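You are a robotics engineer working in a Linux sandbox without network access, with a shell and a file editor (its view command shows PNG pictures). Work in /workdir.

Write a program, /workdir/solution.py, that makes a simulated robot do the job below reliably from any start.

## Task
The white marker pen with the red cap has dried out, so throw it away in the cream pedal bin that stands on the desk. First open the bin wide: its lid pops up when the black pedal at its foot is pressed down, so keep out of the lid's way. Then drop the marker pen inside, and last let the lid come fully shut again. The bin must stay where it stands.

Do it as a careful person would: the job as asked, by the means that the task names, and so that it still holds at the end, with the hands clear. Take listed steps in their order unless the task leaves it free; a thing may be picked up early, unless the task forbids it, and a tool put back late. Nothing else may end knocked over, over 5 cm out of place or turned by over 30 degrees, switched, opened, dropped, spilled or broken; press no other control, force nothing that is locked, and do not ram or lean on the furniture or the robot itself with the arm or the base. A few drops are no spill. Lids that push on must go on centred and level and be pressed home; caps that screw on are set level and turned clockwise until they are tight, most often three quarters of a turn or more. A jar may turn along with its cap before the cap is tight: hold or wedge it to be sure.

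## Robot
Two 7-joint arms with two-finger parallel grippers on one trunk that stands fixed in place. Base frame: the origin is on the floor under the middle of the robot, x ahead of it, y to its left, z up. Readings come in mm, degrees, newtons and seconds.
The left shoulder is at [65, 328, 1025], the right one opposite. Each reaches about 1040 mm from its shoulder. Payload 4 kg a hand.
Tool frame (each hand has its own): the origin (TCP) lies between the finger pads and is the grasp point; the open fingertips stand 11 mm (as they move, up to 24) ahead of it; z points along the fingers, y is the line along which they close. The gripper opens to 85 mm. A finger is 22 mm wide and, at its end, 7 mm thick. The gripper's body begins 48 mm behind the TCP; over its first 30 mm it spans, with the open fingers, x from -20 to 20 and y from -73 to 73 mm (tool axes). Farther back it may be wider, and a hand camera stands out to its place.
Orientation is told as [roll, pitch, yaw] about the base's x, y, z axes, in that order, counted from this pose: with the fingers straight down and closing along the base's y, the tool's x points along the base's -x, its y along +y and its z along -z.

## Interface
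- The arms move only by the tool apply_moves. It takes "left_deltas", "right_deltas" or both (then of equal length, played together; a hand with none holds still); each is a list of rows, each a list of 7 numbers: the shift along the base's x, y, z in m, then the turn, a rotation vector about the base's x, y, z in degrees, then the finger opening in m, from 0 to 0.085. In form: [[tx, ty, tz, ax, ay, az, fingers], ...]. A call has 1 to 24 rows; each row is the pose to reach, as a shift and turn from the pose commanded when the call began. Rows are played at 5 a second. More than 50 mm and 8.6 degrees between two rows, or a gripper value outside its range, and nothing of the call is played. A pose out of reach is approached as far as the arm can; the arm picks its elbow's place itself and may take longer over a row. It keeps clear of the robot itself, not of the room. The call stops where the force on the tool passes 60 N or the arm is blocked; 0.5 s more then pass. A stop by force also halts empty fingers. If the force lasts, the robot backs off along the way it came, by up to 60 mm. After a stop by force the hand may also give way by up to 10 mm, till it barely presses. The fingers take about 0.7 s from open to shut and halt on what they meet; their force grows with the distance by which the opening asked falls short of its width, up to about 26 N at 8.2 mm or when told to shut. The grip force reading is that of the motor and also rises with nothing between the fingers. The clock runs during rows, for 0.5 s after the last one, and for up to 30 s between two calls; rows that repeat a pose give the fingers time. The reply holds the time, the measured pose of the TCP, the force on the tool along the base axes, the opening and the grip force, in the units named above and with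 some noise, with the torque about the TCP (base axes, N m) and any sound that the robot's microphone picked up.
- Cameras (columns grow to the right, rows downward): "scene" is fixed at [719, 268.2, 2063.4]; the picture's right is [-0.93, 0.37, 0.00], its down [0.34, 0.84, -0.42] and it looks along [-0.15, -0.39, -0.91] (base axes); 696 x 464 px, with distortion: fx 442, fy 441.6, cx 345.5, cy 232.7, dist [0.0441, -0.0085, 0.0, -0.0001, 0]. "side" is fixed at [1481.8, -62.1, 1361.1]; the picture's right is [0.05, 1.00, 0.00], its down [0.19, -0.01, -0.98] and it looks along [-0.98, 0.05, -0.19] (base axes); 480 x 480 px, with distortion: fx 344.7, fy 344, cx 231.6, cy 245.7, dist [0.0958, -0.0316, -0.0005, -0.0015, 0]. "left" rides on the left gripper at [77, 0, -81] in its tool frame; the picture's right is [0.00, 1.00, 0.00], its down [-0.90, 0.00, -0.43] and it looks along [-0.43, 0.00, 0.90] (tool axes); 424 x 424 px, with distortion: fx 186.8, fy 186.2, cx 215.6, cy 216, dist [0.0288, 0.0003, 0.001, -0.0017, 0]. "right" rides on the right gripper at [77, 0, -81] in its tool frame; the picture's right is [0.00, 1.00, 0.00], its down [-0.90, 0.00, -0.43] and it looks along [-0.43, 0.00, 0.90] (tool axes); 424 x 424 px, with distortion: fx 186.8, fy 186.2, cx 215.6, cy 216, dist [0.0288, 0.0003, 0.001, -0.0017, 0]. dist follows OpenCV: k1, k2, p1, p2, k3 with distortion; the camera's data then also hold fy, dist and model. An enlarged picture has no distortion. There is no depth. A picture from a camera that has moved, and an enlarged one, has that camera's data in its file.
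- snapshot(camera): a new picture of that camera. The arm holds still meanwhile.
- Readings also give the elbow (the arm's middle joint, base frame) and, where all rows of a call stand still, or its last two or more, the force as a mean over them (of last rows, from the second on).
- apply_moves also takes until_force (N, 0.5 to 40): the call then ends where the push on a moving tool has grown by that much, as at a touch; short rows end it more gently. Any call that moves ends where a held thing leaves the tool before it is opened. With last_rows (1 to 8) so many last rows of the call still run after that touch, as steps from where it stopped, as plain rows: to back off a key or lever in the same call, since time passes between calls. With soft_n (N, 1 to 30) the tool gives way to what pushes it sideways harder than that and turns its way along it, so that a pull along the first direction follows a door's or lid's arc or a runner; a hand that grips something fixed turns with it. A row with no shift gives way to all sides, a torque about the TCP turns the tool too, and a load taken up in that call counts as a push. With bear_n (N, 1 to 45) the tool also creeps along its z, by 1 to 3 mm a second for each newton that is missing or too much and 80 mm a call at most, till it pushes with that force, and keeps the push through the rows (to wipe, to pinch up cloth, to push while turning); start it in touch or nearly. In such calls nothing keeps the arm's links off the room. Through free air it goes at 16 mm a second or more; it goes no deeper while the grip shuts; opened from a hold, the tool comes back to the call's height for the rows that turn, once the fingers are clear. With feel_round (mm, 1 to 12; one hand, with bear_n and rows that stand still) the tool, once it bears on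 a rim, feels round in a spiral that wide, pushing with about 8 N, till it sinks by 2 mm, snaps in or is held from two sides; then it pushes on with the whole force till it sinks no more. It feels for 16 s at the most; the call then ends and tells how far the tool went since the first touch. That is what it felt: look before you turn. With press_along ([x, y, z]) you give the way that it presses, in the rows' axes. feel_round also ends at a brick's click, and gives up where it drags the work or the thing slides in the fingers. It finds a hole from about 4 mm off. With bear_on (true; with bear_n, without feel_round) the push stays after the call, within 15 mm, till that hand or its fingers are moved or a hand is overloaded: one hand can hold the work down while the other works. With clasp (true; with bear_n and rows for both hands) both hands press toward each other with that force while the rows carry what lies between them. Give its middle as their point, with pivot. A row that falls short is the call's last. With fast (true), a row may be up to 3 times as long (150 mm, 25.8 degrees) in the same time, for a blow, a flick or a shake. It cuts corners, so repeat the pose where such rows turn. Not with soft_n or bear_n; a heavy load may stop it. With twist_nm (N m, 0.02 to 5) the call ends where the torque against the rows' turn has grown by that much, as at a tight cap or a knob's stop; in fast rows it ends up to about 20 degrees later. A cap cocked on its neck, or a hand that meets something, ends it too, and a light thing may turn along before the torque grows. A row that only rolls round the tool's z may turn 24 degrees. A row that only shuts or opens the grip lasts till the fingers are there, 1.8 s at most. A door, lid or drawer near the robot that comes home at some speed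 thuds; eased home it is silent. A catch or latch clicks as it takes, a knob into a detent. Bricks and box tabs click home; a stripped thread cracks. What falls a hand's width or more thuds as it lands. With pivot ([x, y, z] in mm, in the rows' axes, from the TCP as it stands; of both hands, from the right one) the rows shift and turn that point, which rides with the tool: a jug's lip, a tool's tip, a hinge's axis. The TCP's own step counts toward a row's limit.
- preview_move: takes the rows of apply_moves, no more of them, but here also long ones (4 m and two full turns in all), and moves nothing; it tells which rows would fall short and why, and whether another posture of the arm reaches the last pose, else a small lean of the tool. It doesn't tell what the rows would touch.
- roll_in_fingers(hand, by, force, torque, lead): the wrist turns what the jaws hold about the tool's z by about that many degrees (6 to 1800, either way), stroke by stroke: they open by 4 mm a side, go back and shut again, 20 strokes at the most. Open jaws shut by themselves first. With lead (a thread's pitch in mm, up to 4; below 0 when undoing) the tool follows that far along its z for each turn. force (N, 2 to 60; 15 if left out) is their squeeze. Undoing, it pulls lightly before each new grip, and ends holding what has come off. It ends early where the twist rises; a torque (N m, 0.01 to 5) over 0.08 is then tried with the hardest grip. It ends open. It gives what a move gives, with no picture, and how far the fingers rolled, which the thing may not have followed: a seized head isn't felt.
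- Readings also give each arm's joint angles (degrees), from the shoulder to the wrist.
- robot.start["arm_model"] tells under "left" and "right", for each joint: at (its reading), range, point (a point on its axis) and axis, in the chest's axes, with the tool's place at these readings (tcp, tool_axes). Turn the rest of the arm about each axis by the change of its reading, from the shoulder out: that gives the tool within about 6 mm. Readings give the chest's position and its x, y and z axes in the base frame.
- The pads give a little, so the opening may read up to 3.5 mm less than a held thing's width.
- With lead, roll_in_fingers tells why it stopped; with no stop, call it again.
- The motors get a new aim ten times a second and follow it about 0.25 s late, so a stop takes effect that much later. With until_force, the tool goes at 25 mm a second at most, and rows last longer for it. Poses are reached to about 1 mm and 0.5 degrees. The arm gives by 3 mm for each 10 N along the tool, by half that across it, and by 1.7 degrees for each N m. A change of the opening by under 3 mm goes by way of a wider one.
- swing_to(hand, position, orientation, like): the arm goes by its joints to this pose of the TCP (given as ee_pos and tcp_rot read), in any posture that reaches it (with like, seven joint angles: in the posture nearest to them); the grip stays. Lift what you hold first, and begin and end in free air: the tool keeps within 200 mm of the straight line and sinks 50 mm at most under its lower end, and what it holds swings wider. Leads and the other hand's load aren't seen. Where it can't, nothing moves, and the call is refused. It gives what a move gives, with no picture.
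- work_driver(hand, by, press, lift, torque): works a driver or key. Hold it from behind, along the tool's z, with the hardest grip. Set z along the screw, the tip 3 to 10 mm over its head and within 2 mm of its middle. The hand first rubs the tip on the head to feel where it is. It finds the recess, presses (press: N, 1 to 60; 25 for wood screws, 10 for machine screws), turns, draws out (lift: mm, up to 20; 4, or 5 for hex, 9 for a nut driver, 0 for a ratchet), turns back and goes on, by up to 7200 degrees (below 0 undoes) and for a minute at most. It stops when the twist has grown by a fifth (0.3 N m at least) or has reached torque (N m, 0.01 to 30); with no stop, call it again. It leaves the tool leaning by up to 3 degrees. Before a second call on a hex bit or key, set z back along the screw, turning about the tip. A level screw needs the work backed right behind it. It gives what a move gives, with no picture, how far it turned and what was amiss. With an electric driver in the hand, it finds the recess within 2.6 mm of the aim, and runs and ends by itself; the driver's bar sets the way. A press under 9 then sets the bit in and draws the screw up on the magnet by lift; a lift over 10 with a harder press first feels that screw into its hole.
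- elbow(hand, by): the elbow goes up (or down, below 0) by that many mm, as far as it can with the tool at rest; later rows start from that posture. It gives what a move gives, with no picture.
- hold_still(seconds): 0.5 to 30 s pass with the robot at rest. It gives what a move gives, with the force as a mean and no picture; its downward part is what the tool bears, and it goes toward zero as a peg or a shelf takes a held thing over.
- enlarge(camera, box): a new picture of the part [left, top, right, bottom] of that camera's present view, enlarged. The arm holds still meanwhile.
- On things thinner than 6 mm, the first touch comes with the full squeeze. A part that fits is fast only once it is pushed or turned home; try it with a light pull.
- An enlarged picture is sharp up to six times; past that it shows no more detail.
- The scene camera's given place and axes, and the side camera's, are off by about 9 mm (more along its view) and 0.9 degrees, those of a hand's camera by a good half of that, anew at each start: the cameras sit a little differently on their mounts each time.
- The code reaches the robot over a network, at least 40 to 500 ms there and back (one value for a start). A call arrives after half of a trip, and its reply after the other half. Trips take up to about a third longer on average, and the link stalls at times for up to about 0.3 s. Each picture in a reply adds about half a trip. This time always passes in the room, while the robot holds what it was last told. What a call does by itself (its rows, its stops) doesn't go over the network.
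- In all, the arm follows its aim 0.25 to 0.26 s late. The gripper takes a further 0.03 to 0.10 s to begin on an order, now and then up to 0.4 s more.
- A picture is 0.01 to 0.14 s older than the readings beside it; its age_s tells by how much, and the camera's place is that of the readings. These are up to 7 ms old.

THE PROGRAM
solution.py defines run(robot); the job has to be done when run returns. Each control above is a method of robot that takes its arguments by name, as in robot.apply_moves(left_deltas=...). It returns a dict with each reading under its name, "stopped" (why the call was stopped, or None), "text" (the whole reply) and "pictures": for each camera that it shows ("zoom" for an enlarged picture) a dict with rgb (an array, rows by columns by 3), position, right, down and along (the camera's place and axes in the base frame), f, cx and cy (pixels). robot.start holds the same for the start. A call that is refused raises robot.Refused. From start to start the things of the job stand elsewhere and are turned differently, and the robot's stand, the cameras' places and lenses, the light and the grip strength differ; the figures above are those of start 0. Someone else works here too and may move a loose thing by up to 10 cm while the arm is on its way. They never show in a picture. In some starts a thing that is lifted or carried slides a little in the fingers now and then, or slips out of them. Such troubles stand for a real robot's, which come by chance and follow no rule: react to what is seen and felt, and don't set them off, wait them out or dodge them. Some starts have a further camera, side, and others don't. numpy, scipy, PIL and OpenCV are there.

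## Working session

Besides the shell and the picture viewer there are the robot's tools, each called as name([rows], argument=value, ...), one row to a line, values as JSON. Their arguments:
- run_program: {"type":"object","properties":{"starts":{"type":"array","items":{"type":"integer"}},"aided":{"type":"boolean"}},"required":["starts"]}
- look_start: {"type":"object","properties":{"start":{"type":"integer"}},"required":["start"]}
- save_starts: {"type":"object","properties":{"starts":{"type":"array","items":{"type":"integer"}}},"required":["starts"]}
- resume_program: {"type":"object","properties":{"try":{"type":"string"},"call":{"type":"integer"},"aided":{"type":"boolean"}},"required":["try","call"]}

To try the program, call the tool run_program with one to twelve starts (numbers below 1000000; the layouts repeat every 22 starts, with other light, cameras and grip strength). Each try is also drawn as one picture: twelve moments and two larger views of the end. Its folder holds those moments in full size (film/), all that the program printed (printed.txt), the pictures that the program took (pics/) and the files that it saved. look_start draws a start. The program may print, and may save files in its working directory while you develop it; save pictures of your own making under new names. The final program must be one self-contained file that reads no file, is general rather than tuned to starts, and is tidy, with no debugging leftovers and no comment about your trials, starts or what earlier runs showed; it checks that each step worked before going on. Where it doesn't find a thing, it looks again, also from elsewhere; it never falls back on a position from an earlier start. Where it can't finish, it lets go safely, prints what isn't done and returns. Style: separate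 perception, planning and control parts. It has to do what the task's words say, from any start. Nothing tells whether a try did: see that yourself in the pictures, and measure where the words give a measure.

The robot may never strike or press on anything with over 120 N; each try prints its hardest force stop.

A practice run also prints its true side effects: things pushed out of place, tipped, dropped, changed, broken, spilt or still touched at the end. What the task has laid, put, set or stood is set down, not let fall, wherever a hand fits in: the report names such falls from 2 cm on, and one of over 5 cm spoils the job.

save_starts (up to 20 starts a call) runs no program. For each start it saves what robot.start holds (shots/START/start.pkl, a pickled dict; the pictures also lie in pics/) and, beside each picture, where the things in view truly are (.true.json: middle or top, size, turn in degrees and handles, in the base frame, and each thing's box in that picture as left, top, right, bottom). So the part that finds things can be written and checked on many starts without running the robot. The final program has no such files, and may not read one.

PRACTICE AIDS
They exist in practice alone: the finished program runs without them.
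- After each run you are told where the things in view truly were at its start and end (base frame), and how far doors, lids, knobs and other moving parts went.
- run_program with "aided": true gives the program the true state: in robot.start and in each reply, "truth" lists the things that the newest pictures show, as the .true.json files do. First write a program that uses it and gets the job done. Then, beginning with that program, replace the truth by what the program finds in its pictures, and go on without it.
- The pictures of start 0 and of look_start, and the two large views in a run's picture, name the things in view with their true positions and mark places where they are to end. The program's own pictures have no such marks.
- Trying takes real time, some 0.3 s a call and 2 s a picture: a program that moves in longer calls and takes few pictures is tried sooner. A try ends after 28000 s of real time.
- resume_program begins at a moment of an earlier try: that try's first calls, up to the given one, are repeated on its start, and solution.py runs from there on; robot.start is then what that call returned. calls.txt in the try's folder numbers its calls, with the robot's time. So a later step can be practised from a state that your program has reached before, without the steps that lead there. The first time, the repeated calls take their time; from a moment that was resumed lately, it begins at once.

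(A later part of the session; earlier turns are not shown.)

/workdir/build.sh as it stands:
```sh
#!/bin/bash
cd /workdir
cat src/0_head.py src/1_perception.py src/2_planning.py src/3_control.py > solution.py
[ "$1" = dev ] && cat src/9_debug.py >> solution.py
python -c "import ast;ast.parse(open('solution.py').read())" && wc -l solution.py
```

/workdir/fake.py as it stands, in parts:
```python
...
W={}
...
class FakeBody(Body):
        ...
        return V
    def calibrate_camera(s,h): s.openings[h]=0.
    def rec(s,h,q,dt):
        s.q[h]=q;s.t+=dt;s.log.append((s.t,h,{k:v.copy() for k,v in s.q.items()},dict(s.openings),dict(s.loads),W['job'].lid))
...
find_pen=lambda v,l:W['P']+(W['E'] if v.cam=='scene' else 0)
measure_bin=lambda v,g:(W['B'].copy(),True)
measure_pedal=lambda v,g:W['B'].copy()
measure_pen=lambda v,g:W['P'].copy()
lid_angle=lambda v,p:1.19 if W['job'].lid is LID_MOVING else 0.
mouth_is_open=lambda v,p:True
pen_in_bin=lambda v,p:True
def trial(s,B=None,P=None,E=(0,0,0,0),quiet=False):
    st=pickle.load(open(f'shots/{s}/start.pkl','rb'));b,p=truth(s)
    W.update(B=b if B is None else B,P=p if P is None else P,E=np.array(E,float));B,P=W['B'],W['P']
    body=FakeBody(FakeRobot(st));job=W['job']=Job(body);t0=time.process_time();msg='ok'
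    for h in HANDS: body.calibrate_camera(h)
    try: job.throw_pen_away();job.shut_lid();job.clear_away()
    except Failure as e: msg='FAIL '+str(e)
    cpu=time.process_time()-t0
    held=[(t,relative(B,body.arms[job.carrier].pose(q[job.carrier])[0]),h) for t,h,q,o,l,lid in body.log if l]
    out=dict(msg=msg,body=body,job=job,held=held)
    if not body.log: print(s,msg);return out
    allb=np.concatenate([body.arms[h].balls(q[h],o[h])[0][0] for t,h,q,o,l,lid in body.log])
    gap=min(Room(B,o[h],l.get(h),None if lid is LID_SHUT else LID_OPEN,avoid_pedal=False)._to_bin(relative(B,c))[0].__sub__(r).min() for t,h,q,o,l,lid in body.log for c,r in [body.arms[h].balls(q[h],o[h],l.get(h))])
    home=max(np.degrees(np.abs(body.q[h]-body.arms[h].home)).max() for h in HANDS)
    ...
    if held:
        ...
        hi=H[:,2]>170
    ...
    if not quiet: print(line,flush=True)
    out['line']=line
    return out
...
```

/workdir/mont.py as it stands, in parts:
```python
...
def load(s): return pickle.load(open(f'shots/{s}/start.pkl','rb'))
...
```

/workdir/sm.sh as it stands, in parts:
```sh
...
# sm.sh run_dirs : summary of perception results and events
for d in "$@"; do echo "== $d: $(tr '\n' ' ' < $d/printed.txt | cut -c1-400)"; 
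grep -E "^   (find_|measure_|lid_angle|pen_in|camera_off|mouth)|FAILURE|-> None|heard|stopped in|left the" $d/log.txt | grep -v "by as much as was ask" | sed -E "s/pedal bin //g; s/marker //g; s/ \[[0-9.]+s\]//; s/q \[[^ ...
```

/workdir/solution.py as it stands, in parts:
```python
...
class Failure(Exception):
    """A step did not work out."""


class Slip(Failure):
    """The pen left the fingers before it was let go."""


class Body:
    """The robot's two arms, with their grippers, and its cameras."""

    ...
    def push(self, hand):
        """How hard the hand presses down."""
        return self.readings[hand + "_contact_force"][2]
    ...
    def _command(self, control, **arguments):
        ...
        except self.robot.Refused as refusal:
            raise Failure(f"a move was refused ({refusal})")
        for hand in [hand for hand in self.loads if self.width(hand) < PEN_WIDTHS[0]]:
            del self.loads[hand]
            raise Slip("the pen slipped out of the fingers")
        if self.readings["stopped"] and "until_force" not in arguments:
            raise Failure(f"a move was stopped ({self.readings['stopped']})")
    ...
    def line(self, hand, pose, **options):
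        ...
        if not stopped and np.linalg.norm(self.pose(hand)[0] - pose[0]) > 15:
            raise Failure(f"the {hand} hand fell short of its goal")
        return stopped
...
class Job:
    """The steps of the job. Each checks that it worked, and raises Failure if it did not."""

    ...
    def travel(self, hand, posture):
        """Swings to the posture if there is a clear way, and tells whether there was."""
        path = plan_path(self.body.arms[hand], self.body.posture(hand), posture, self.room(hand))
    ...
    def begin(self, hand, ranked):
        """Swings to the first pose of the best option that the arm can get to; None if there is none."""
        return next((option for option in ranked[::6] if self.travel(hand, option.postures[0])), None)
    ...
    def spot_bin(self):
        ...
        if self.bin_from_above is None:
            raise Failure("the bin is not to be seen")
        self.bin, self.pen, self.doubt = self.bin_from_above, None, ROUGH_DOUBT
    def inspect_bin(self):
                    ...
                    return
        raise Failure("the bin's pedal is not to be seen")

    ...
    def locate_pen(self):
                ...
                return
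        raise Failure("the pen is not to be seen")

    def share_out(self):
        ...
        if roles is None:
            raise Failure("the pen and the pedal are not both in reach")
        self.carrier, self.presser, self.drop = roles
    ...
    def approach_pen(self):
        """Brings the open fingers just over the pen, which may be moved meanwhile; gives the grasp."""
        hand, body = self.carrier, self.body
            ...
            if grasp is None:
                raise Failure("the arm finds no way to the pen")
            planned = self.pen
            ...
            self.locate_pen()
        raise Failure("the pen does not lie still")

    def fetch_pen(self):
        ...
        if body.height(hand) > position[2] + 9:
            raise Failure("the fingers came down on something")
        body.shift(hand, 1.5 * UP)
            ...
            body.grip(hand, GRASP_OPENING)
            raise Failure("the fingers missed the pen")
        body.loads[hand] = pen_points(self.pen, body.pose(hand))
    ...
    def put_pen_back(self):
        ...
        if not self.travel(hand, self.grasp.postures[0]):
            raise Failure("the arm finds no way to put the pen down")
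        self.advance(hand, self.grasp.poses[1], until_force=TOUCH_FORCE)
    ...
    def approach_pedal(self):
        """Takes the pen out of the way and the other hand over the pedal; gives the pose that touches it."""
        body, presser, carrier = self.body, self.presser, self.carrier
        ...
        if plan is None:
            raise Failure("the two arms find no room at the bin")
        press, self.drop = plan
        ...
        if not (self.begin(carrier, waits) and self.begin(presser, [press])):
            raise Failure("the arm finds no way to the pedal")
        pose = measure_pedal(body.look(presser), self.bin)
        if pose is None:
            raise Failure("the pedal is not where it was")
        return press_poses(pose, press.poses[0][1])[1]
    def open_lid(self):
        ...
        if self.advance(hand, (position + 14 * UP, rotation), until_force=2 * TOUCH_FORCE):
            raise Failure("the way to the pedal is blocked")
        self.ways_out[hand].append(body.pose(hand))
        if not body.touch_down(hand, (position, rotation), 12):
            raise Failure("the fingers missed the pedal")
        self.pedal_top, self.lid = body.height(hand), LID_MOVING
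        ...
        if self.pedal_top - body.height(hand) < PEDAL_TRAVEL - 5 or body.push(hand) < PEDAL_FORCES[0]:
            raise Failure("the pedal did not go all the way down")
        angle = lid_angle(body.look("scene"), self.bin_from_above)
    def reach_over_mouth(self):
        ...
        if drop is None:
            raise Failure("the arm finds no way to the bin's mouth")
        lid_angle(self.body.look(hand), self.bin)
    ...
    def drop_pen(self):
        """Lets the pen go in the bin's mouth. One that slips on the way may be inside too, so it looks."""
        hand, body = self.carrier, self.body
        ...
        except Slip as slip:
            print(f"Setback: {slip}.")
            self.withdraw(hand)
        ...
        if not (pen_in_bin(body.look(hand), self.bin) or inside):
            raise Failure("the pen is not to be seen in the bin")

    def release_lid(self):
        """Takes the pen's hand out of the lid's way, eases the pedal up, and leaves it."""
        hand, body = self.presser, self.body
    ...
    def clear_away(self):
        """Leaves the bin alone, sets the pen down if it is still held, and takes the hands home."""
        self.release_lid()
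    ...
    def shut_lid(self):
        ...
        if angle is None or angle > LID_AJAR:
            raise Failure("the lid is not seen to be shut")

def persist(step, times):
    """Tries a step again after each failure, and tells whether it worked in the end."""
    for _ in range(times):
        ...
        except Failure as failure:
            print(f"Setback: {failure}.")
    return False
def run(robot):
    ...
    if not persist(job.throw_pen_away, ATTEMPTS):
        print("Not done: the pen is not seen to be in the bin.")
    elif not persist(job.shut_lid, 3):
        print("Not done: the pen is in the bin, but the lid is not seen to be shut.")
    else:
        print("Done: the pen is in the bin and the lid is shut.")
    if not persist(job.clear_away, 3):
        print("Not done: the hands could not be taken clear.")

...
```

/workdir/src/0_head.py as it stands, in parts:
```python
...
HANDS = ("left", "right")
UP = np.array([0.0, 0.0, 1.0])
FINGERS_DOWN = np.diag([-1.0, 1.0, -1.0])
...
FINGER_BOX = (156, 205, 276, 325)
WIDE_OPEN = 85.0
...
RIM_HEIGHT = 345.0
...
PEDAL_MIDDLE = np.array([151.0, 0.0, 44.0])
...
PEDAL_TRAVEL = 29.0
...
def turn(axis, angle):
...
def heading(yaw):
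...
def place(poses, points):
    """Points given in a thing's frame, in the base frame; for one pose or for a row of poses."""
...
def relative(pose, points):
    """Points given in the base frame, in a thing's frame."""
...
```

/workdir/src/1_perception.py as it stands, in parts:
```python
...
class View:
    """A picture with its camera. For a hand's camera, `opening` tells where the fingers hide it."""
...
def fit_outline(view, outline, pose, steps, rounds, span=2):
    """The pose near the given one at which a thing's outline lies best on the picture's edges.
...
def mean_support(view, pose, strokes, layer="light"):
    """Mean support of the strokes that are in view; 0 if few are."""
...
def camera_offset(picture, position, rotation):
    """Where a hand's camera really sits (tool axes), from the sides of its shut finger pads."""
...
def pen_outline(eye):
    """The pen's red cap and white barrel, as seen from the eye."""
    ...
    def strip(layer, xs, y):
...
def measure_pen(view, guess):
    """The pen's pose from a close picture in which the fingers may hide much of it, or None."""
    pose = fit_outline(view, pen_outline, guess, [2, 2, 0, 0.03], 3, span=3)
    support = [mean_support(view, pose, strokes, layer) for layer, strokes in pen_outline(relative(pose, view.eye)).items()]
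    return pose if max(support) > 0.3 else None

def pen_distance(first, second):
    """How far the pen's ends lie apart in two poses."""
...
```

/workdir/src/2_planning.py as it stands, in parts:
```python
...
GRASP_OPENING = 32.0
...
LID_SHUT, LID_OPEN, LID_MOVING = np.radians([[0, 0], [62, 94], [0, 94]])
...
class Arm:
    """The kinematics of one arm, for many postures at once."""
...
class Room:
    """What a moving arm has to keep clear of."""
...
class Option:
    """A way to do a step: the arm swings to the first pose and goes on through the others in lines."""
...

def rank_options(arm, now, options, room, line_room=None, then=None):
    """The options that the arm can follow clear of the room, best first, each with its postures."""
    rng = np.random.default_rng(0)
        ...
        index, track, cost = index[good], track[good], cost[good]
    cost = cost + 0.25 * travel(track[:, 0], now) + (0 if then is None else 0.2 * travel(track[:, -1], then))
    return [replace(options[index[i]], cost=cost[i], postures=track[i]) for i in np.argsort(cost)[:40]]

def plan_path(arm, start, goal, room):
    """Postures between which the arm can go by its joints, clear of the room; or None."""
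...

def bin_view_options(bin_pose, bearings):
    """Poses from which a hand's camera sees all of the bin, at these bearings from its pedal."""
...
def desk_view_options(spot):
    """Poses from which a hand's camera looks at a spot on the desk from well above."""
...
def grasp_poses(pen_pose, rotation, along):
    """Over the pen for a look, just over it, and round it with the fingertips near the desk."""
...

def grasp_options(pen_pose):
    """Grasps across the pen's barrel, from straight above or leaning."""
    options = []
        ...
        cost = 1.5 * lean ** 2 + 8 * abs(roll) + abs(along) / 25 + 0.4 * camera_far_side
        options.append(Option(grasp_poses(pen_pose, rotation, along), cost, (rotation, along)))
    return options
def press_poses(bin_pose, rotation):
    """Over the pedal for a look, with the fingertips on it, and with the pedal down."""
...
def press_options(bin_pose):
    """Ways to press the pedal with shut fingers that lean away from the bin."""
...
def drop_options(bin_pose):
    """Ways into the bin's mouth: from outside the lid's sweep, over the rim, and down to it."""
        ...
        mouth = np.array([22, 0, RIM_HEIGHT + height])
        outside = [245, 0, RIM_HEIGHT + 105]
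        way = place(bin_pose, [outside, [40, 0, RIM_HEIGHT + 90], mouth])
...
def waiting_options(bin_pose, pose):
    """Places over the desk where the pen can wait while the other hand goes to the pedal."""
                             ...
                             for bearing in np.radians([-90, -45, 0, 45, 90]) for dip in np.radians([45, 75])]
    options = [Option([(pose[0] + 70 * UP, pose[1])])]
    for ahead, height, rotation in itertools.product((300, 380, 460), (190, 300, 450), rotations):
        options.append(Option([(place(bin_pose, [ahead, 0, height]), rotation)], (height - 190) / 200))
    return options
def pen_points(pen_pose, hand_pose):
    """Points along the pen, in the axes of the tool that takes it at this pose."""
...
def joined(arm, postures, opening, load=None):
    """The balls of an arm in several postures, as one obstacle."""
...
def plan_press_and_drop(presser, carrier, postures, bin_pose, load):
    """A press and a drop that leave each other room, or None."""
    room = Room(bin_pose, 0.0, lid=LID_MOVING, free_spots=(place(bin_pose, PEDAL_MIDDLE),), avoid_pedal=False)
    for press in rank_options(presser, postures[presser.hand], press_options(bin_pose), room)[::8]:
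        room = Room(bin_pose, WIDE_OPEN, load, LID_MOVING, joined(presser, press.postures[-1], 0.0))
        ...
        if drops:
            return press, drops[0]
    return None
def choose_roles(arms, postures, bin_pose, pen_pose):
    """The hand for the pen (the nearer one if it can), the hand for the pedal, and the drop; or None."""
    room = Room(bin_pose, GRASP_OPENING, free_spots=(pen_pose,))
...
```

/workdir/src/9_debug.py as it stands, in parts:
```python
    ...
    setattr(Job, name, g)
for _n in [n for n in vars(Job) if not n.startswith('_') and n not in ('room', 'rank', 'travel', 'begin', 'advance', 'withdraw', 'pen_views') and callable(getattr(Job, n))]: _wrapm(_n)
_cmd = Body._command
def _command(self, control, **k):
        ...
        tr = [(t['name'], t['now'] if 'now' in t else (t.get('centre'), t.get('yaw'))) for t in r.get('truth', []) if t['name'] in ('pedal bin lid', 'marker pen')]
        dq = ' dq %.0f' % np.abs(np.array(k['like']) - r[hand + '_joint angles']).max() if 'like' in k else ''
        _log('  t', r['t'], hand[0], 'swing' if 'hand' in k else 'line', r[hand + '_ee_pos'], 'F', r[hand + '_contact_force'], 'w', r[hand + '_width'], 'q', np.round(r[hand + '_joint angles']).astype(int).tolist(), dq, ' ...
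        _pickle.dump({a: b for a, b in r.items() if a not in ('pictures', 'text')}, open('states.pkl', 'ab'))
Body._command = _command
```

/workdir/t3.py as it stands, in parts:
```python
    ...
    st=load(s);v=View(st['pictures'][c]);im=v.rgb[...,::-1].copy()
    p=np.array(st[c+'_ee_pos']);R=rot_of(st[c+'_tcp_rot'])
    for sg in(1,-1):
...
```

```bash
cd /workdir && cat > src/3_control.py <<'E'
# --------------------------------------------------------------------------------------------------
# Control
# --------------------------------------------------------------------------------------------------

TOUCH_FORCE = 3.0
PEDAL_HOLD_FORCE, PEDAL_FORCE_LIMIT = 15.0, 32.0
THINNEST_PEN, THICKEST_PEN = 13.0, 23.0
LID_WIDE, LID_AJAR = np.radians([55, 4])
ROUGH_DOUBT = 35.0
ATTEMPTS = 6


class Failure(Exception):
    """A step did not work out."""


class Slip(Failure):
    """The pen left the fingers before it was let go."""


class Body:
    """The robot's two arms, with their grippers, and its cameras."""

    def __init__(self, robot):
        self.robot = robot
        self.readings = robot.start
        self.arms = {hand: Arm(robot.start, hand) for hand in HANDS}
        self.openings = dict.fromkeys(HANDS, WIDE_OPEN)
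        self.camera_offsets = dict.fromkeys(HANDS, np.zeros(3))
        self.loads = {}

    def pose(self, hand):
        rotation = Rotation.from_euler("xyz", self.readings[hand + "_tcp_rot"], degrees=True)
        return np.array(self.readings[hand + "_ee_pos"]), rotation.as_matrix() @ FINGERS_DOWN

    def height(self, hand):
        return self.readings[hand + "_ee_pos"][2]

    def posture(self, hand):
        return np.radians(self.readings[hand + "_joint angles"])

    def postures(self):
        return {hand: self.posture(hand) for hand in HANDS}

    def width(self, hand):
        return self.readings[hand + "_width"]

    def push(self, hand):
        """How hard the hand presses down."""
        return self.readings[hand + "_contact_force"][2]

    def look(self, camera):
        picture = self.robot.snapshot(camera=camera)["pictures"][camera]
        if camera not in HANDS:
            return View(picture)
        return View(picture, self.pose(camera)[1] @ self.camera_offsets[camera], self.width(camera))

    def magnify(self, camera, box):
        return self.robot.enlarge(camera=camera, box=[int(edge) for edge in box])["pictures"]["zoom"]

    def calibrate_cameras(self):
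        for hand in HANDS:
            self.grip(hand, 0.0)
            offset = camera_offset(self.magnify(hand, FINGER_BOX), *self.pose(hand))
            if offset is not None:
                self.camera_offsets[hand] = offset

    def _command(self, control, **arguments):
        """Runs a control and tells whether it ended at a touch. Any other stop is a failure."""
        try:
            self.readings = control(**arguments)
        except self.robot.Refused as refusal:
            raise Failure(f"a move was refused ({refusal})") from refusal
        stop = self.readings["stopped"] or ""
        for hand in list(self.loads):
            if self.width(hand) < THINNEST_PEN or "left the tool" in stop:
                del self.loads[hand]
                self.readings = self.robot.apply_moves(**{hand + "_deltas": [[0.0] * 7] * 6})
                raise Slip("the pen slipped out of the fingers")
        if stop and "until_force" not in arguments:
            raise Failure(f"a move ended early ({stop})")
        return bool(stop)

    def shift(self, hand, way, spin=(0, 0, 0), step=25.0, rest=0, **limits):
        """Moves the tool by a way and a rotation vector, `step` mm a row, and rests for some rows."""
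        count = int(np.clip(np.ceil(max(np.linalg.norm(way) / step, np.linalg.norm(spin) / 0.1)), 1, 24 - rest))
        shares = np.append(np.arange(1, count + 1) / count, np.ones(rest))
        rows = np.column_stack([np.outer(shares, way) / 1000, np.degrees(np.outer(shares, spin)),
                                np.full(len(shares), self.openings[hand] / 1000)])
        return self._command(self.robot.apply_moves, **{hand + "_deltas": rows.tolist()}, **limits)

    def line(self, hand, pose, **options):
        position, rotation = self.pose(hand)
        spin = Rotation.from_matrix(pose[1] @ rotation.T).as_rotvec()
        touched = self.shift(hand, pose[0] - position, spin, **options)
        if not touched and np.linalg.norm(self.pose(hand)[0] - pose[0]) > 15:
            raise Failure(f"the {hand} hand fell short of its goal")
        return touched

    def touch_down(self, hand, pose, beyond):
        """Goes down to the pose, and at most that much lower, till the hand meets something."""
        return self.line(hand, (pose[0] - beyond * UP, pose[1]), step=2.5, until_force=TOUCH_FORCE)

    def grip(self, hand, opening):
        if opening != self.openings[hand]:
            self.openings[hand] = opening
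            self.shift(hand, np.zeros(3), rest=2)

    def let_go(self, hand, opening):
        self.loads.pop(hand, None)
        self.grip(hand, opening)

    def swing(self, hand, path):
        """Goes by the joints through the postures of a path, in steps short enough to keep to it."""
        for start, goal in zip([self.posture(hand)] + path, path):
            count = int(np.ceil(np.abs(goal - start).max() / np.radians(40)))
            for posture in np.linspace(start, goal, count + 1)[1:]:
                position, rotation = self.arms[hand].pose(posture)
                angles = Rotation.from_matrix(rotation @ FINGERS_DOWN).as_euler("xyz", degrees=True)
                self._command(self.robot.swing_to, hand=hand, position=position.tolist(),
                              orientation=angles.tolist(), like=np.degrees(posture).tolist())


class Job:
    """The steps of the job. Each checks that it worked, and raises Failure if it did not."""

    def __init__(self, body):
        self.body = body
        self.carrier, self.presser = HANDS
        self.bin = self.bin_from_above = self.pen = None
        self.doubt = ROUGH_DOUBT
        self.lid = LID_SHUT
        self.grasp = self.drop = None
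        self.failed_grasps = []
        self.pedal_top = None           # the hand's height at its first touch, while it holds the pedal
        self.ways_out = {hand: [] for hand in HANDS}

    # Moving about

    def room(self, hand, **changes):
        body, (other,) = self.body, set(HANDS) - {hand}
        spots = [place(self.bin, PEDAL_MIDDLE)] + ([] if self.pen is None else [self.pen])
        other_arm = joined(body.arms[other], body.posture(other), body.openings[other], body.loads.get(other))
        room = Room(self.bin, body.openings[hand], body.loads.get(hand), self.lid, other_arm, spots, self.doubt)
        return replace(room, **changes)

    def rank(self, hand, options, room=None, **extras):
        arm, now = self.body.arms[hand], self.body.posture(hand)
        return rank_options(arm, now, options, room or self.room(hand), **extras)

    def travel(self, hand, posture):
        """Swings to the posture if there is a clear way, and tells whether there was."""
        path = plan_path(self.body.arms[hand], self.body.posture(hand), posture, self.room(hand))
        if path:
            self.body.swing(hand, path)
        return bool(path)

    def begin(self, hand, ranked):
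        """Swings to the first pose of the best option that the arm can get to; None if there is none."""
        return next((option for option in ranked[::6] if self.travel(hand, option.postures[0])), None)

    def note_way_out(self, hand):
        self.ways_out[hand].append(self.body.pose(hand))

    def advance(self, hand, pose, **options):
        self.note_way_out(hand)
        return self.body.line(hand, pose, **options)

    def withdraw(self, hand):
        while self.ways_out[hand]:
            self.body.line(hand, self.ways_out[hand][-1])
            self.ways_out[hand].pop()

    def park(self):
        """Takes the empty hands home. One that finds the other in its way goes after it."""
        for hand in (self.presser, self.carrier, self.presser):
            home = self.body.arms[hand].home
            if hand not in self.body.loads and np.abs(self.body.posture(hand) - home).max() > 0.15:
                self.travel(hand, home)

    # Finding things

    def overviews(self):
        """Looks at the whole desk: from above, and then by each hand's camera, raised and turned."""
        yield self.body.look("scene")
        for hand in HANDS:
            for pose in lookout_poses(self.body.pose(hand)):
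                self.advance(hand, pose)
                yield self.body.look("scene")
                yield self.body.look(hand)
            self.withdraw(hand)

    def bin_views(self):
        """Nearer looks at the bin, from one side after another."""
        for hand in (self.carrier, self.presser):
            for bearings in ([-60, -35, 35, 60], [0], [-100, 100]):
                self.body.grip(hand, WIDE_OPEN)
                if self.begin(hand, self.rank(hand, bin_view_options(self.bin, np.radians(bearings)))):
                    yield self.body.look(hand)

    def pen_views(self):
        """Ever more thorough looks for the pen, each with the bin's pose as that camera has it."""
        body = self.body
        if self.pen is not None:
            yield body.look(self.carrier), self.bin
            if self.begin(self.carrier, self.rank(self.carrier, desk_view_options(self.pen[:3]))):
                yield body.look(self.carrier), self.bin
        self.park()
        scene = body.look("scene")
        yield scene, self.bin_from_above
        for corner in itertools.product((0, 0.25, 0.5), repeat=2):
            box = np.append(corner, np.add(corner, 0.5)) * np.tile(scene.size, 2)
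            yield View(body.magnify("scene", box)), self.bin_from_above
        for bearing in np.radians([0, 45, -45, 90, -90]):
            spot = place(self.bin, 300 * heading(bearing))
            for hand in (self.carrier, self.presser):
                if self.begin(hand, self.rank(hand, desk_view_options(spot))):
                    yield body.look(hand), self.bin
                    break

    def spot_bin(self):
        pose = next((pose for pose in map(find_bin, self.overviews()) if pose is not None), None)
        for hand in HANDS:
            self.withdraw(hand)
        if pose is None:
            raise Failure("the bin is not to be seen")
        self.bin = self.bin_from_above = pose
        self.pen, self.doubt, self.lid = None, ROUGH_DOUBT, LID_SHUT

    def inspect_bin(self):
        for view in self.bin_views():
            pose, pedal_seen = measure_bin(view, self.bin) or (self.bin, False)
            self.pen[:3] += pose[:3] - self.bin[:3]
            self.bin = pose
            if pedal_seen:
                self.doubt = 0.0
                return
        raise Failure("the bin's pedal is not to be seen")

    def locate_pen(self):
        for view, bin_there in self.pen_views():
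            pose = find_pen(view, bin_there[2])
            if pose is not None:
                self.pen = pose + np.append(self.bin[:3] - bin_there[:3], 0)
                return
        raise Failure("the pen is not to be seen")

    def share_out(self):
        roles = choose_roles(self.body.arms, self.body.postures(), self.bin, self.pen)
        if roles is None:
            raise Failure("the pen and the pedal are not both in reach")
        self.carrier, self.presser, self.drop = roles

    # Handling the pen

    def approach_pen(self):
        """Brings the open fingers just over the pen, which may be moved meanwhile; gives the grasp."""
        hand, body = self.carrier, self.body
        body.grip(hand, GRASP_OPENING)
        for _ in range(5):
            options = grasp_options(self.pen, self.failed_grasps)
            grasp = self.begin(hand, self.rank(hand, options, then=self.drop.postures[0]))
            if grasp is None:
                raise Failure("the arm finds no way to the pen")
            planned = self.pen
            self.locate_pen()
            if pen_distance(self.pen, planned) > 20 or np.linalg.norm(body.pose(hand)[0] - grasp.poses[0][0]) > 20:
                continue
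            self.advance(hand, grasp_poses(self.pen, *grasp.choice)[1])
            pose = measure_pen(body.look(hand), self.pen)
            if pose is not None:
                self.pen = pose
                return replace(grasp, poses=grasp_poses(pose, *grasp.choice))
            self.withdraw(hand)
            self.locate_pen()
        raise Failure("the pen does not lie still")

    def fetch_pen(self):
        hand, body = self.carrier, self.body
        self.grasp = self.approach_pen()
        position, rotation = self.grasp.poses[-1]
        self.failed_grasps.append(position)
        self.advance(hand, (position + 26 * UP, rotation))
        body.touch_down(hand, (position, rotation), 10)
        if body.height(hand) > position[2] + 10:
            raise Failure("the fingers came down on something")
        body.shift(hand, 1.5 * UP)
        body.grip(hand, 0.0)
        if not THINNEST_PEN < body.width(hand) < THICKEST_PEN:
            body.grip(hand, GRASP_OPENING)
            raise Failure("the fingers missed the pen")
        self.failed_grasps.pop()
        body.loads[hand] = pen_points(self.pen, body.pose(hand))
        self.withdraw(hand)

    def put_pen_back(self):
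        hand, body = self.carrier, self.body
        if not self.travel(hand, self.grasp.postures[0]):
            raise Failure("the arm finds no way to put the pen down")
        self.advance(hand, self.grasp.poses[1], until_force=TOUCH_FORCE)
        self.note_way_out(hand)
        body.touch_down(hand, self.grasp.poses[2], 10)
        body.let_go(hand, GRASP_OPENING)
        self.withdraw(hand)

    def reach_over_mouth(self):
        hand, body = self.carrier, self.body
        room = self.room(hand, opening=WIDE_OPEN)
        drop = self.begin(hand, self.rank(hand, drop_options(self.bin), room, line_room=replace(room, lid=LID_OPEN)))
        if drop is None:
            raise Failure("the arm finds no way to the bin's mouth")
        if not self.pedal_is_down():
            raise Failure("the pedal came up again")
        for pose in drop.poses[1:]:
            self.advance(hand, pose, step=35.0)

    def drop_pen(self):
        """Lets the pen go in the bin's mouth. One that slips on the way may be inside too, so it looks."""
        hand, body = self.carrier, self.body
        try:
            self.reach_over_mouth()
        except Slip as slip:
            print(f"Setback: {slip}.")
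            self.withdraw(hand)
            self.reach_over_mouth()
        body.let_go(hand, WIDE_OPEN)
        inside = pen_in_bin(body.look(hand), self.bin)
        body.line(hand, self.ways_out[hand].pop())
        if not (pen_in_bin(body.look(hand), self.bin) or inside):
            raise Failure("the pen is not to be seen in the bin")

    # Working the lid

    def approach_pedal(self):
        """Takes the pen out of the way and the other hand over the pedal; gives the pose that touches it."""
        body, presser, carrier = self.body, self.presser, self.carrier
        body.grip(presser, 0.0)
        plan = plan_press_and_drop(body.arms[presser], body.arms[carrier], body.postures(), self.bin,
                                   body.loads[carrier])
        if plan is None:
            raise Failure("the two arms find no room at the bin")
        press, self.drop = plan
        room = self.room(carrier, lid=LID_MOVING, other_arm=joined(body.arms[presser], press.postures, 0.0))
        waits = self.rank(carrier, waiting_options(self.bin, body.pose(carrier)), room, then=self.drop.postures[0])
        if not (self.begin(carrier, waits) and self.begin(presser, [press])):
            raise Failure("the arm finds no way to the pedal")
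        pose = measure_pedal(body.look(presser), self.bin)
        if pose is None:
            raise Failure("the pedal is not where it was")
        return press_poses(pose, press.poses[0][1])[1]

    def pedal_is_down(self):
        sunk = self.pedal_top - self.body.height(self.presser)
        return sunk > PEDAL_TRAVEL - 5 and self.body.push(self.presser) > PEDAL_HOLD_FORCE / 2

    def open_lid(self):
        hand, body = self.presser, self.body
        position, rotation = self.approach_pedal()
        if self.advance(hand, (position + 14 * UP, rotation), until_force=2 * TOUCH_FORCE):
            raise Failure("the way to the pedal is blocked")
        self.note_way_out(hand)
        if not body.touch_down(hand, (position, rotation), 14):
            raise Failure("the fingers missed the pedal")
        self.pedal_top, self.lid = body.height(hand), LID_MOVING
        body.shift(hand, -(PEDAL_TRAVEL + 3) * UP, step=3.0, rest=3)
        for _ in range(10):
            before = body.height(hand)
            body.shift(hand, -3.0 * UP, rest=3)
            at_stop = before - body.height(hand) < 1
            if body.push(hand) > (PEDAL_HOLD_FORCE if at_stop else PEDAL_FORCE_LIMIT):
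                break
        if not self.pedal_is_down():
            raise Failure("the pedal did not go all the way down")
        angle = lid_angle(body.look("scene"), self.bin_from_above)
        if angle is not None and angle < LID_WIDE:
            raise Failure("the lid did not open wide")

    def release_lid(self):
        """Takes the pen's hand out of the lid's way, eases the pedal up, and leaves it."""
        hand, body = self.presser, self.body
        self.withdraw(self.carrier)
        if self.pedal_top is not None:
            for _ in range(15):
                depth = self.pedal_top - body.height(hand)
                if depth < -1.5:
                    break
                body.shift(hand, 6 * UP, step=2.0 if depth > 16 else 0.25)
            self.pedal_top = None
        self.withdraw(hand)

    def shut_lid(self):
        self.release_lid()
        for view in itertools.chain([self.body.look(self.carrier)], self.bin_views()):
            angle = lid_angle(view, self.bin)
            if angle is not None and angle < LID_AJAR:
                self.lid = LID_SHUT
                return
        raise Failure("the lid is not seen to be shut")

    # The whole of it

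    def clear_away(self):
        """Leaves the bin alone, sets the pen down if it is still held, and takes the hands home."""
        self.release_lid()
        self.park()
        if self.body.loads:
            self.put_pen_back()
            self.park()

    def throw_pen_away(self):
        self.clear_away()
        self.spot_bin()
        self.locate_pen()
        self.share_out()
        self.inspect_bin()
        self.fetch_pen()
        self.open_lid()
        self.drop_pen()


def persist(step, times):
    """Tries a step again after each failure, and tells whether it worked in the end."""
    for _ in range(times):
        try:
            step()
            return True
        except Failure as failure:
            print(f"Setback: {failure}.")
    return False


def run(robot):
    job = Job(Body(robot))
    persist(job.body.calibrate_cameras, 2)
    if not persist(job.throw_pen_away, ATTEMPTS):
        print("Not done: the pen is not seen to be in the bin.")
    elif not persist(job.shut_lid, 2):
        print("Not done: the pen is in the bin, but the lid is not seen to be shut.")
    else:
        print("Done: the pen is in the bin and the lid is shut.")
    if not persist(job.clear_away, 3):
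        print("Not done: the hands could not be taken clear.")
E
python - <<'E'
p='/workdir/src/2_planning.py';s=open(p).read()
s=s.replace('''def bin_view_options(''','''def lookout_poses(start_pose):
    """Poses well above a hand's start pose from which its camera looks ahead and to either side."""
    ahead = turn([0, 1, 0], -0.5) @ FINGERS_DOWN
    return [(start_pose[0] + 230 * UP, turn(UP, yaw) @ ahead) for yaw in (0, 0.7, -0.7)]


def bin_view_options(''')
s=s.replace('''def grasp_options(pen_pose):
    """Grasps across the pen's barrel, from straight above or leaning."""''','''def grasp_options(pen_pose, failed=()):
    """Grasps across the pen's barrel, from straight above or leaning, rather not where one has failed."""''')
s=s.replace('''        options.append(Option(grasp_poses(pen_pose, rotation, along), cost, (rotation, along)))''','''        poses = grasp_poses(pen_pose, rotation, along)
        cost += 4 * sum(np.linalg.norm((poses[-1][0] - spot)[:2]) < 22 for spot in failed)
        options.append(Option(poses, cost, (rotation, along)))''')
s=s.replace("outside = [245, 0, RIM_HEIGHT + 105]","outside = [290, 0, RIM_HEIGHT + 105]")
s=s.replace('''    for ahead, height, rotation in itertools.product((300, 380, 460), (190, 300, 450), rotations):
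        options.append(Option([(place(bin_pose, [ahead, 0, height]), rotation)], (height - 190) / 200))''','''    for ahead, height, rotation in itertools.product((290, 340, 390, 460), (190, 300, 450), rotations):
        options.append(Option([(place(bin_pose, [ahead, 0, height]), rotation)], height / 250 + ahead / 120))''')
s=s.replace("options = [Option([(pose[0] + 70 * UP, pose[1])])]","options = [Option([(pose[0] + 50 * UP, pose[1])], 3.0)]")
open(p,'w').write(s)
p='/workdir/src/1_perception.py';s=open(p).read()
s=s.replace('''    pose = fit_outline(view, pen_outline, guess, [2, 2, 0, 0.03], 3, span=3)
    support = [mean_support(view, pose, strokes, layer) for layer, strokes in pen_outline(relative(pose, view.eye)).items()]
    return pose if max(support) > 0.3 else None''','''    pose = fit_outline(view, pen_outline, guess, [3, 3, 5, 0.04], 4, span=3)
    outline = pen_outline(relative(pose, view.eye))
    return pose if max(mean_support(view, pose, outline[layer], layer) for layer in outline) > 0.3 else None''')
open(p,'w').write(s)
p='/workdir/src/9_debug.py';s=open(p).read()
s=s.replace("'pen_views')","'pen_views', 'bin_views', 'overviews', 'note_way_out', 'pedal_is_down')")
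open(p,'w').write(s)
p='/workdir/fake.py';s=open(p).read()
s=s.replace("    def calibrate_camera(s,h): s.openings[h]=0.\n","    def calibrate_cameras(s): s.openings=dict.fromkeys(HANDS,0.)\n").replace("    for h in HANDS: body.calibrate_camera(h)\n","    body.calibrate_cameras()\n")
s=s.replace("1.19 if W['job'].lid is LID_MOVING else 0.","1.19 if W['job'].pedal_top is not None else 0.")
open(p,'w').write(s)
E
cat > t10.py <<'E'
# re-evaluate saved perception calls with the current code
import sys,glob,pickle,numpy as np
exec(open('src/0_head.py').read()+open('src/1_perception.py').read())
np.set_printoptions(suppress=True,precision=1)
def saved(pattern):
    for f in sorted(glob.glob(pattern)):
        (a,k),args,r=pickle.load(open(f,'rb'));yield f,View(*a,**k),args,r
def deg(p): return None if p is None else np.append(p[:3],np.degrees(p[3]))
if __name__=='__main__':
    for f,v,args,r in saved('runs/*/p*_measure_pen.pkl'):
        n=measure_pen(v,*args);pose=fit_outline(v,pen_outline,args[0],[3,3,5,.04],4,span=3);o=pen_outline(relative(pose,v.eye))
        print(f[5:22],deg(r),deg(n),[round(mean_support(v,pose,o[l],l),2) for l in o])
E
python t10.py; (python fake.py 0 1 2 3 4 5 6 > v/f1.txt 2>&1 &) ; python fake.py 10 12 14 17 18 20 21 > v/f2.txt 2>&1; sleep 8; cat v/f1.txt v/f2.txt | sed 's/| box[^|]*//'
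```

```text
009_start5/p06_me None None [np.float64(0.02), np.float64(0.08)]
010_start5/p05_me [613.5 294.6 761.  -30.3] [615.6 293.6 755.4 -30.3] [np.float64(0.51), np.float64(0.65)]
011_start0/p05_me [735.4 130.7 764.   84.9] [735.5 129.5 759.6  84.4] [np.float64(0.5), np.float64(0.67)]
011_start1/p05_me None None [np.float64(-0.0), np.float64(0.22)]
011_start1/p08_me [607.8 197.7 761.   85.3] [607.4 197.2 755.4  85.7] [np.float64(0.45), np.float64(0.66)]
011_start17/p05_m [ 637.8 -230.2  760.5  133.9] [ 637.3 -229.9  756.8  133.9] [np.float64(0.5), np.float64(0.63)]
011_start17/p10_m [ 702.8 -220.3  760.   135.1] [ 702.2 -219.9  756.9  135.4] [np.float64(0.51), np.float64(0.63)]
011_start2/p05_me [700.9 226.4 765.   40.7] [697.8 223.9 759.4  41.3] [np.float64(0.54), np.float64(0.67)]
011_start21/p05_m [707.6 107.  764.  -86.3] [707.5 107.6 762.1 -86.1] [np.float64(0.56), np.float64(0.67)]
011_start3/p05_me None None [np.float64(0.01), np.float64(0.17)]
011_start3/p08_me [621.3 189.4 759.  -93.4] [621.8 196.1 752.1 -93.6] [np.float64(0.53), np.float64(0.67)]
0 ok carrier l t 117 cpu 13 bin gap 8 home 0 | pen y0 -57 held 37s moving 12s high 5.2s y(hi) -28..0 xmax 390 wait [390.  -0. 190.]
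1 ok carrier l t 120 cpu 14 bin gap 8 home 0 | pen y0 -54 held 37s moving 18s high 10.6s y(hi) -27..0 xmax 390 wait [390.  -0. 190.]
2 ok carrier l t 127 cpu 15 bin gap 8 home 0 | pen y0 -17 held 37s moving 12s high 3.7s y(hi) -15..3 xmax 390 wait [390.   0. 190.]
3 ok carrier l t 116 cpu 17 bin gap 8 home 0 | pen y0 99 held 38s moving 12s high 6.8s y(hi) -2..70 xmax 361 wait [290.   0. 450.]
4 ok carrier l t 126 cpu 15 bin gap 12 home 0 | pen y0 39 held 37s moving 11s high 5.9s y(hi) -6..28 xmax 326 wait [290.  -0. 450.]
5 ok carrier l t 114 cpu 15 bin gap 8 home 0 | pen y0 68 held 37s moving 10s high 5.4s y(hi) -2..58 xmax 401 wait [290.   0. 450.]
6 ok carrier l t 101 cpu 17 bin gap 12 home 0 | pen y0 8 held 27s moving 11s high 6.4s y(hi) -12..3 xmax 391 wait [290.   0. 450.]
10 ok carrier l t 114 cpu 13 bin gap 12 home 0 | pen y0 -130 held 35s moving 19s high 11.8s y(hi) -128..0 xmax 335 wait [290.  -0. 450.]
12 ok carrier l t 123 cpu 14 bin gap 8 home 0 | pen y0 -49 held 35s moving 13s high 3.7s y(hi) -15..4 xmax 390 wait [390.   0. 190.]
14 ok carrier l t 124 cpu 17 bin gap 12 home 0 | pen y0 -29 held 40s moving 11s high 5.0s y(hi) -29..0 xmax 445 wait [445. -29. 190.]
17 ok carrier r t 111 cpu 18 bin gap 12 home 0 | pen y0 71 held 33s moving 14s high 8.6s y(hi) -3..49 xmax 389 wait [290.   0. 450.]
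18 ok carrier l t 135 cpu 16 bin gap 8 home 0 | pen y0 -39 held 48s moving 20s high 12.1s y(hi) -19..0 xmax 390 wait [390.  -0. 190.]
20 ok carrier l t 117 cpu 16 bin gap 8 home 0 | pen y0 82 held 31s moving 13s high 7.1s y(hi) -0..69 xmax 334 wait [290.   0. 450.]
21 ok carrier l t 129 cpu 14 bin gap 12 home 0 | pen y0 -75 held 38s moving 12s high 5.5s y(hi) -29..0 xmax 460 wait [460.   0. 190.]
```

```bash
cd /workdir && python - <<'E'
p='/workdir/src/2_planning.py';s=open(p).read()
s=s.replace('''def rank_options(arm, now, options, room, line_room=None, then=None):
    """The options that the arm can follow clear of the room, best first, each with its postures."""''','''def rank_options(arm, now, options, room, line_room=None, then=()):
    """Distinct ways for the arm to follow an option clear of the room, best first.

    `then` holds the ways of the next step, to one of which it should not be far.
    """''')
s=s.replace('''    cost = cost + 0.25 * travel(track[:, 0], now) + (0 if then is None else 0.2 * travel(track[:, -1], then))
    return [replace(options[index[i]], cost=cost[i], postures=track[i]) for i in np.argsort(cost)[:40]]''','''    if then:
        cost = cost + np.min([after.cost + 0.6 * travel(track[:, 0], after.postures[0]) for after in then], 0)
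    total, ranked = cost + (0.25 if room.load is None else 0.5) * travel(track[:, 0], now), []
    while len(ranked) < 20 and np.isfinite(total).any():
        best = total.argmin()
        ranked.append(replace(options[index[best]], cost=cost[best], postures=track[best]))
        total[travel(track[:, 0], track[best, 0]) < 1.0] = np.inf
    return ranked''')
s=s.replace("press_options(bin_pose), room)[::8]:","press_options(bin_pose), room)[:6]:")
s=s.replace("return press, drops[0]","return press, drops")
s=s.replace('"""A press and a drop that leave each other room, or None."""','"""A press, and the drops for which it leaves room; or None."""')
s=s.replace("and the drop; or None","and the drops; or None")
open(p,'w').write(s)
p='/workdir/src/3_control.py';s=open(p).read()
s=s.replace("ranked[::6]","ranked[:6]").replace("then=self.drop.postures[0]","then=self.drops")
s=s.replace("self.grasp = self.drop = None\n        self.failed_grasps = []","self.grasp = None\n        self.drops, self.failed_grasps = [], []").replace("self.presser, self.drop =","self.presser, self.drops =").replace("press, self.drop =","press, self.drops =")
s=s.replace("body.touch_down(hand, (position, rotation), 10)\n        if body.height(hand) > position[2] + 10:","body.touch_down(hand, (position, rotation), 14)\n        if body.height(hand) > position[2] + 8:").replace("self.grasp.poses[2], 10)","self.grasp.poses[2], 14)")
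open(p,'w').write(s)
p='/workdir/src/1_perception.py';s=open(p).read()
s=s.replace('''    outline = pen_outline(relative(pose, view.eye))
    return pose if max(mean_support(view, pose, outline[layer], layer) for layer in outline) > 0.3 else None''','''    if mean_support(view, pose, pen_outline(relative(pose, view.eye))["white"], "white") < 0.4:
        return None
    pose[2] = max(pose[2], guess[2])
    return pose''')
s=s.replace('''"""The pen's pose from a close picture in which the fingers may hide much of it, or None."""''','''"""The pen's pose from a close picture, or None. It may lie on something, but not below the guess."""''')
open(p,'w').write(s)
E
(python fake.py 0 1 2 3 4 5 6 7 8 9 10 > v/f1.txt 2>&1 &) ; python fake.py 11 12 13 14 15 16 17 18 19 20 21 > v/f2.txt 2>&1; sleep 15; cat v/f1.txt v/f2.txt | sed 's/| box[^|]*//'
```

```text
0 ok carrier l t 121 cpu 18 bin gap 8 home 0 | pen y0 -56 held 37s moving 11s high 5.9s y(hi) -66..0 xmax 290 wait [290.  -0. 450.]
1 ok carrier l t 117 cpu 16 bin gap 8 home 0 | pen y0 -54 held 29s moving 10s high 3.7s y(hi) -27..0 xmax 460 wait [460.   0. 190.]
2 ok carrier l t 118 cpu 18 bin gap 8 home 0 | pen y0 -17 held 28s moving 11s high 4.2s y(hi) -12..0 xmax 460 wait [460.   0. 190.]
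3 ok carrier l t 117 cpu 18 bin gap 8 home 0 | pen y0 99 held 38s moving 11s high 5.8s y(hi) -0..72 xmax 346 wait [290.   0. 450.]
4 ok carrier l t 127 cpu 17 bin gap 12 home 0 | pen y0 38 held 36s moving 10s high 4.8s y(hi) -1..24 xmax 311 wait [290.   0. 450.]
5 ok carrier l t 115 cpu 17 bin gap 8 home 0 | pen y0 68 held 36s moving 9s high 4.5s y(hi) -3..54 xmax 401 wait [290.  -0. 450.]
6 ok carrier l t 95 cpu 18 bin gap 12 home 0 | pen y0 8 held 25s moving 10s high 4.9s y(hi) -13..7 xmax 391 wait [290.  -0. 450.]
7 ok carrier l t 117 cpu 18 bin gap 8 home 0 | pen y0 110 held 39s moving 13s high 7.2s y(hi) -2..82 xmax 426 wait [290.  -0. 450.]
8 ok carrier l t 118 cpu 15 bin gap 8 home 0 | pen y0 20 held 36s moving 10s high 4.0s y(hi) -13..2 xmax 460 wait [460.  -0. 190.]
9 ok carrier l t 115 cpu 16 bin gap 8 home 0 | pen y0 64 held 35s moving 9s high 4.6s y(hi) -0..48 xmax 293 wait [290.  -0. 450.]
10 ok carrier l t 109 cpu 14 bin gap 12 home 0 | pen y0 -126 held 27s moving 11s high 5.5s y(hi) -118..0 xmax 339 wait [ 339. -118.  194.]
11 ok carrier l t 117 cpu 17 bin gap 8 home 0 | pen y0 84 held 32s moving 14s high 7.7s y(hi) -0..65 xmax 334 wait [290.   0. 450.]
12 ok carrier l t 123 cpu 16 bin gap 8 home 0 | pen y0 -49 held 35s moving 13s high 3.7s y(hi) -15..4 xmax 390 wait [390.   0. 190.]
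13 ok carrier l t 125 cpu 17 bin gap 12 home 0 | pen y0 22 held 37s moving 11s high 5.6s y(hi) -5..17 xmax 292 wait [290.   0. 450.]
14 ok carrier l t 124 cpu 17 bin gap 12 home 0 | pen y0 -29 held 40s moving 11s high 5.1s y(hi) -29..0 xmax 445 wait [445. -29. 190.]
15 ok carrier l t 113 cpu 17 bin gap 8 home 0 | pen y0 42 held 30s moving 11s high 6.3s y(hi) -6..22 xmax 293 wait [290.   0. 450.]
16 ok carrier l t 107 cpu 14 bin gap 8 home 0 | pen y0 -46 held 27s moving 9s high 4.8s y(hi) -42..0 xmax 328 wait [290.   0. 450.]
17 ok carrier r t 107 cpu 20 bin gap 12 home 0 | pen y0 71 held 33s moving 14s high 8.6s y(hi) -2..53 xmax 389 wait [290.  -0. 450.]
18 ok carrier l t 130 cpu 21 bin gap 8 home 0 | pen y0 -39 held 38s moving 11s high 5.8s y(hi) -41..0 xmax 290 wait [290.  -0. 450.]
19 ok carrier l t 115 cpu 18 bin gap 8 home 0 | pen y0 36 held 36s moving 9s high 4.8s y(hi) -9..17 xmax 416 wait [290.  -0. 450.]
20 ok carrier l t 117 cpu 15 bin gap 8 home 0 | pen y0 82 held 31s moving 13s high 7.1s y(hi) -0..69 xmax 334 wait [290.   0. 450.]
21 ok carrier l t 138 cpu 17 bin gap 12 home 0 | pen y0 -75 held 37s moving 10s high 4.9s y(hi) -74..0 xmax 290 wait [290.   0. 450.]
```

```bash
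cd /workdir && ./build.sh dev && cat > ev.py <<'E'
# compact evaluation of runs: ev.py dirs
import sys,re,os,pickle,glob,numpy as np
for d in sorted(sys.argv[1:],key=lambda x:(x.split('_')[0],int(re.sub(r'\D','',x.split('_')[1])))):
    if not os.path.exists(d+'/log.txt'): print(d,'no log',open(d+'/printed.txt').read());continue
    L=open(d+'/log.txt').read().split('\n');out=[];step='';lift=None
    for l in L:
        if l.startswith('##'):
            step=l.split()[1]
            if step=='open_lid': lift=float(l.split()[-1])
        m=re.match(r'   (\w+)( #\d+)? -> (.*) \[[0-9.]+s\]',l)
        if m:
            n,r=m[1],m[3]
            if n in('lid_angle','pen_in_bin'): out.append(r.replace(' deg','°').replace('True','T').replace('False','F'))
            elif r=='None' or 'False' in r or r=='[]': out.append(f'{n}{m[2] or ""}={r[-6:]}')
        if l.startswith('!!') and (not out or not out[-1].startswith('!')): out.append('!'+l[14:70])
        if l.startswith('  t '):
            t=float(l.split()[1])
            if 'thud' in l and step not in('drop_pen',) and not re.search(r'w 8\d\.\d .*thud',l): out.append(f'thud@{step}'+(f'(t+{t-lift:.0f} {re.search(r"[lr] [a-z]+ .[^]]*.",l)[0]})' if step!='release_lid' and lift else ''))
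            m=re.search(r'dq (\d+)',l)
            if m and int(m[1])>14 and 'stopped' not in l: out.append(f'dq{m[1]}@{t}')
            m=re.search(r'F \[([^]]*)\]',l);F=np.linalg.norm(eval(m[1]))
            if F>5 and step not in('open_lid','approach_pedal','release_lid'): out.append(f'F{F:.0f}@{step}{t}')
    print(d.split('/')[-1],' '.join(out),'|',open(d+'/printed.txt').read().strip().split('\n')[-1][:12])
E
python ev.py runs/011_*
```

```text
1264 solution.py
011_start0 71.0° None T T thud@release_lid 0.0° | Done: the pe
011_start1 measure_pen #5=None 67.0° None T T thud@release_lid 0.0° | Done: the pe
011_start2 65.0° None T T thud@release_lid 0.0° | Done: the pe
011_start3 measure_pen #5=None 69.0° None T T -1.0° | Done: the pe
011_start17 thud@approach_pedal(t+8 r swing [698.0, -215.8, 969.8]) !approach_pedal the pen slipped out of the fingers 70.0° None T T thud@release_lid 1.0° | Done: the pe
011_start21 68.0° None T T 1.0° | Done: the pe
```

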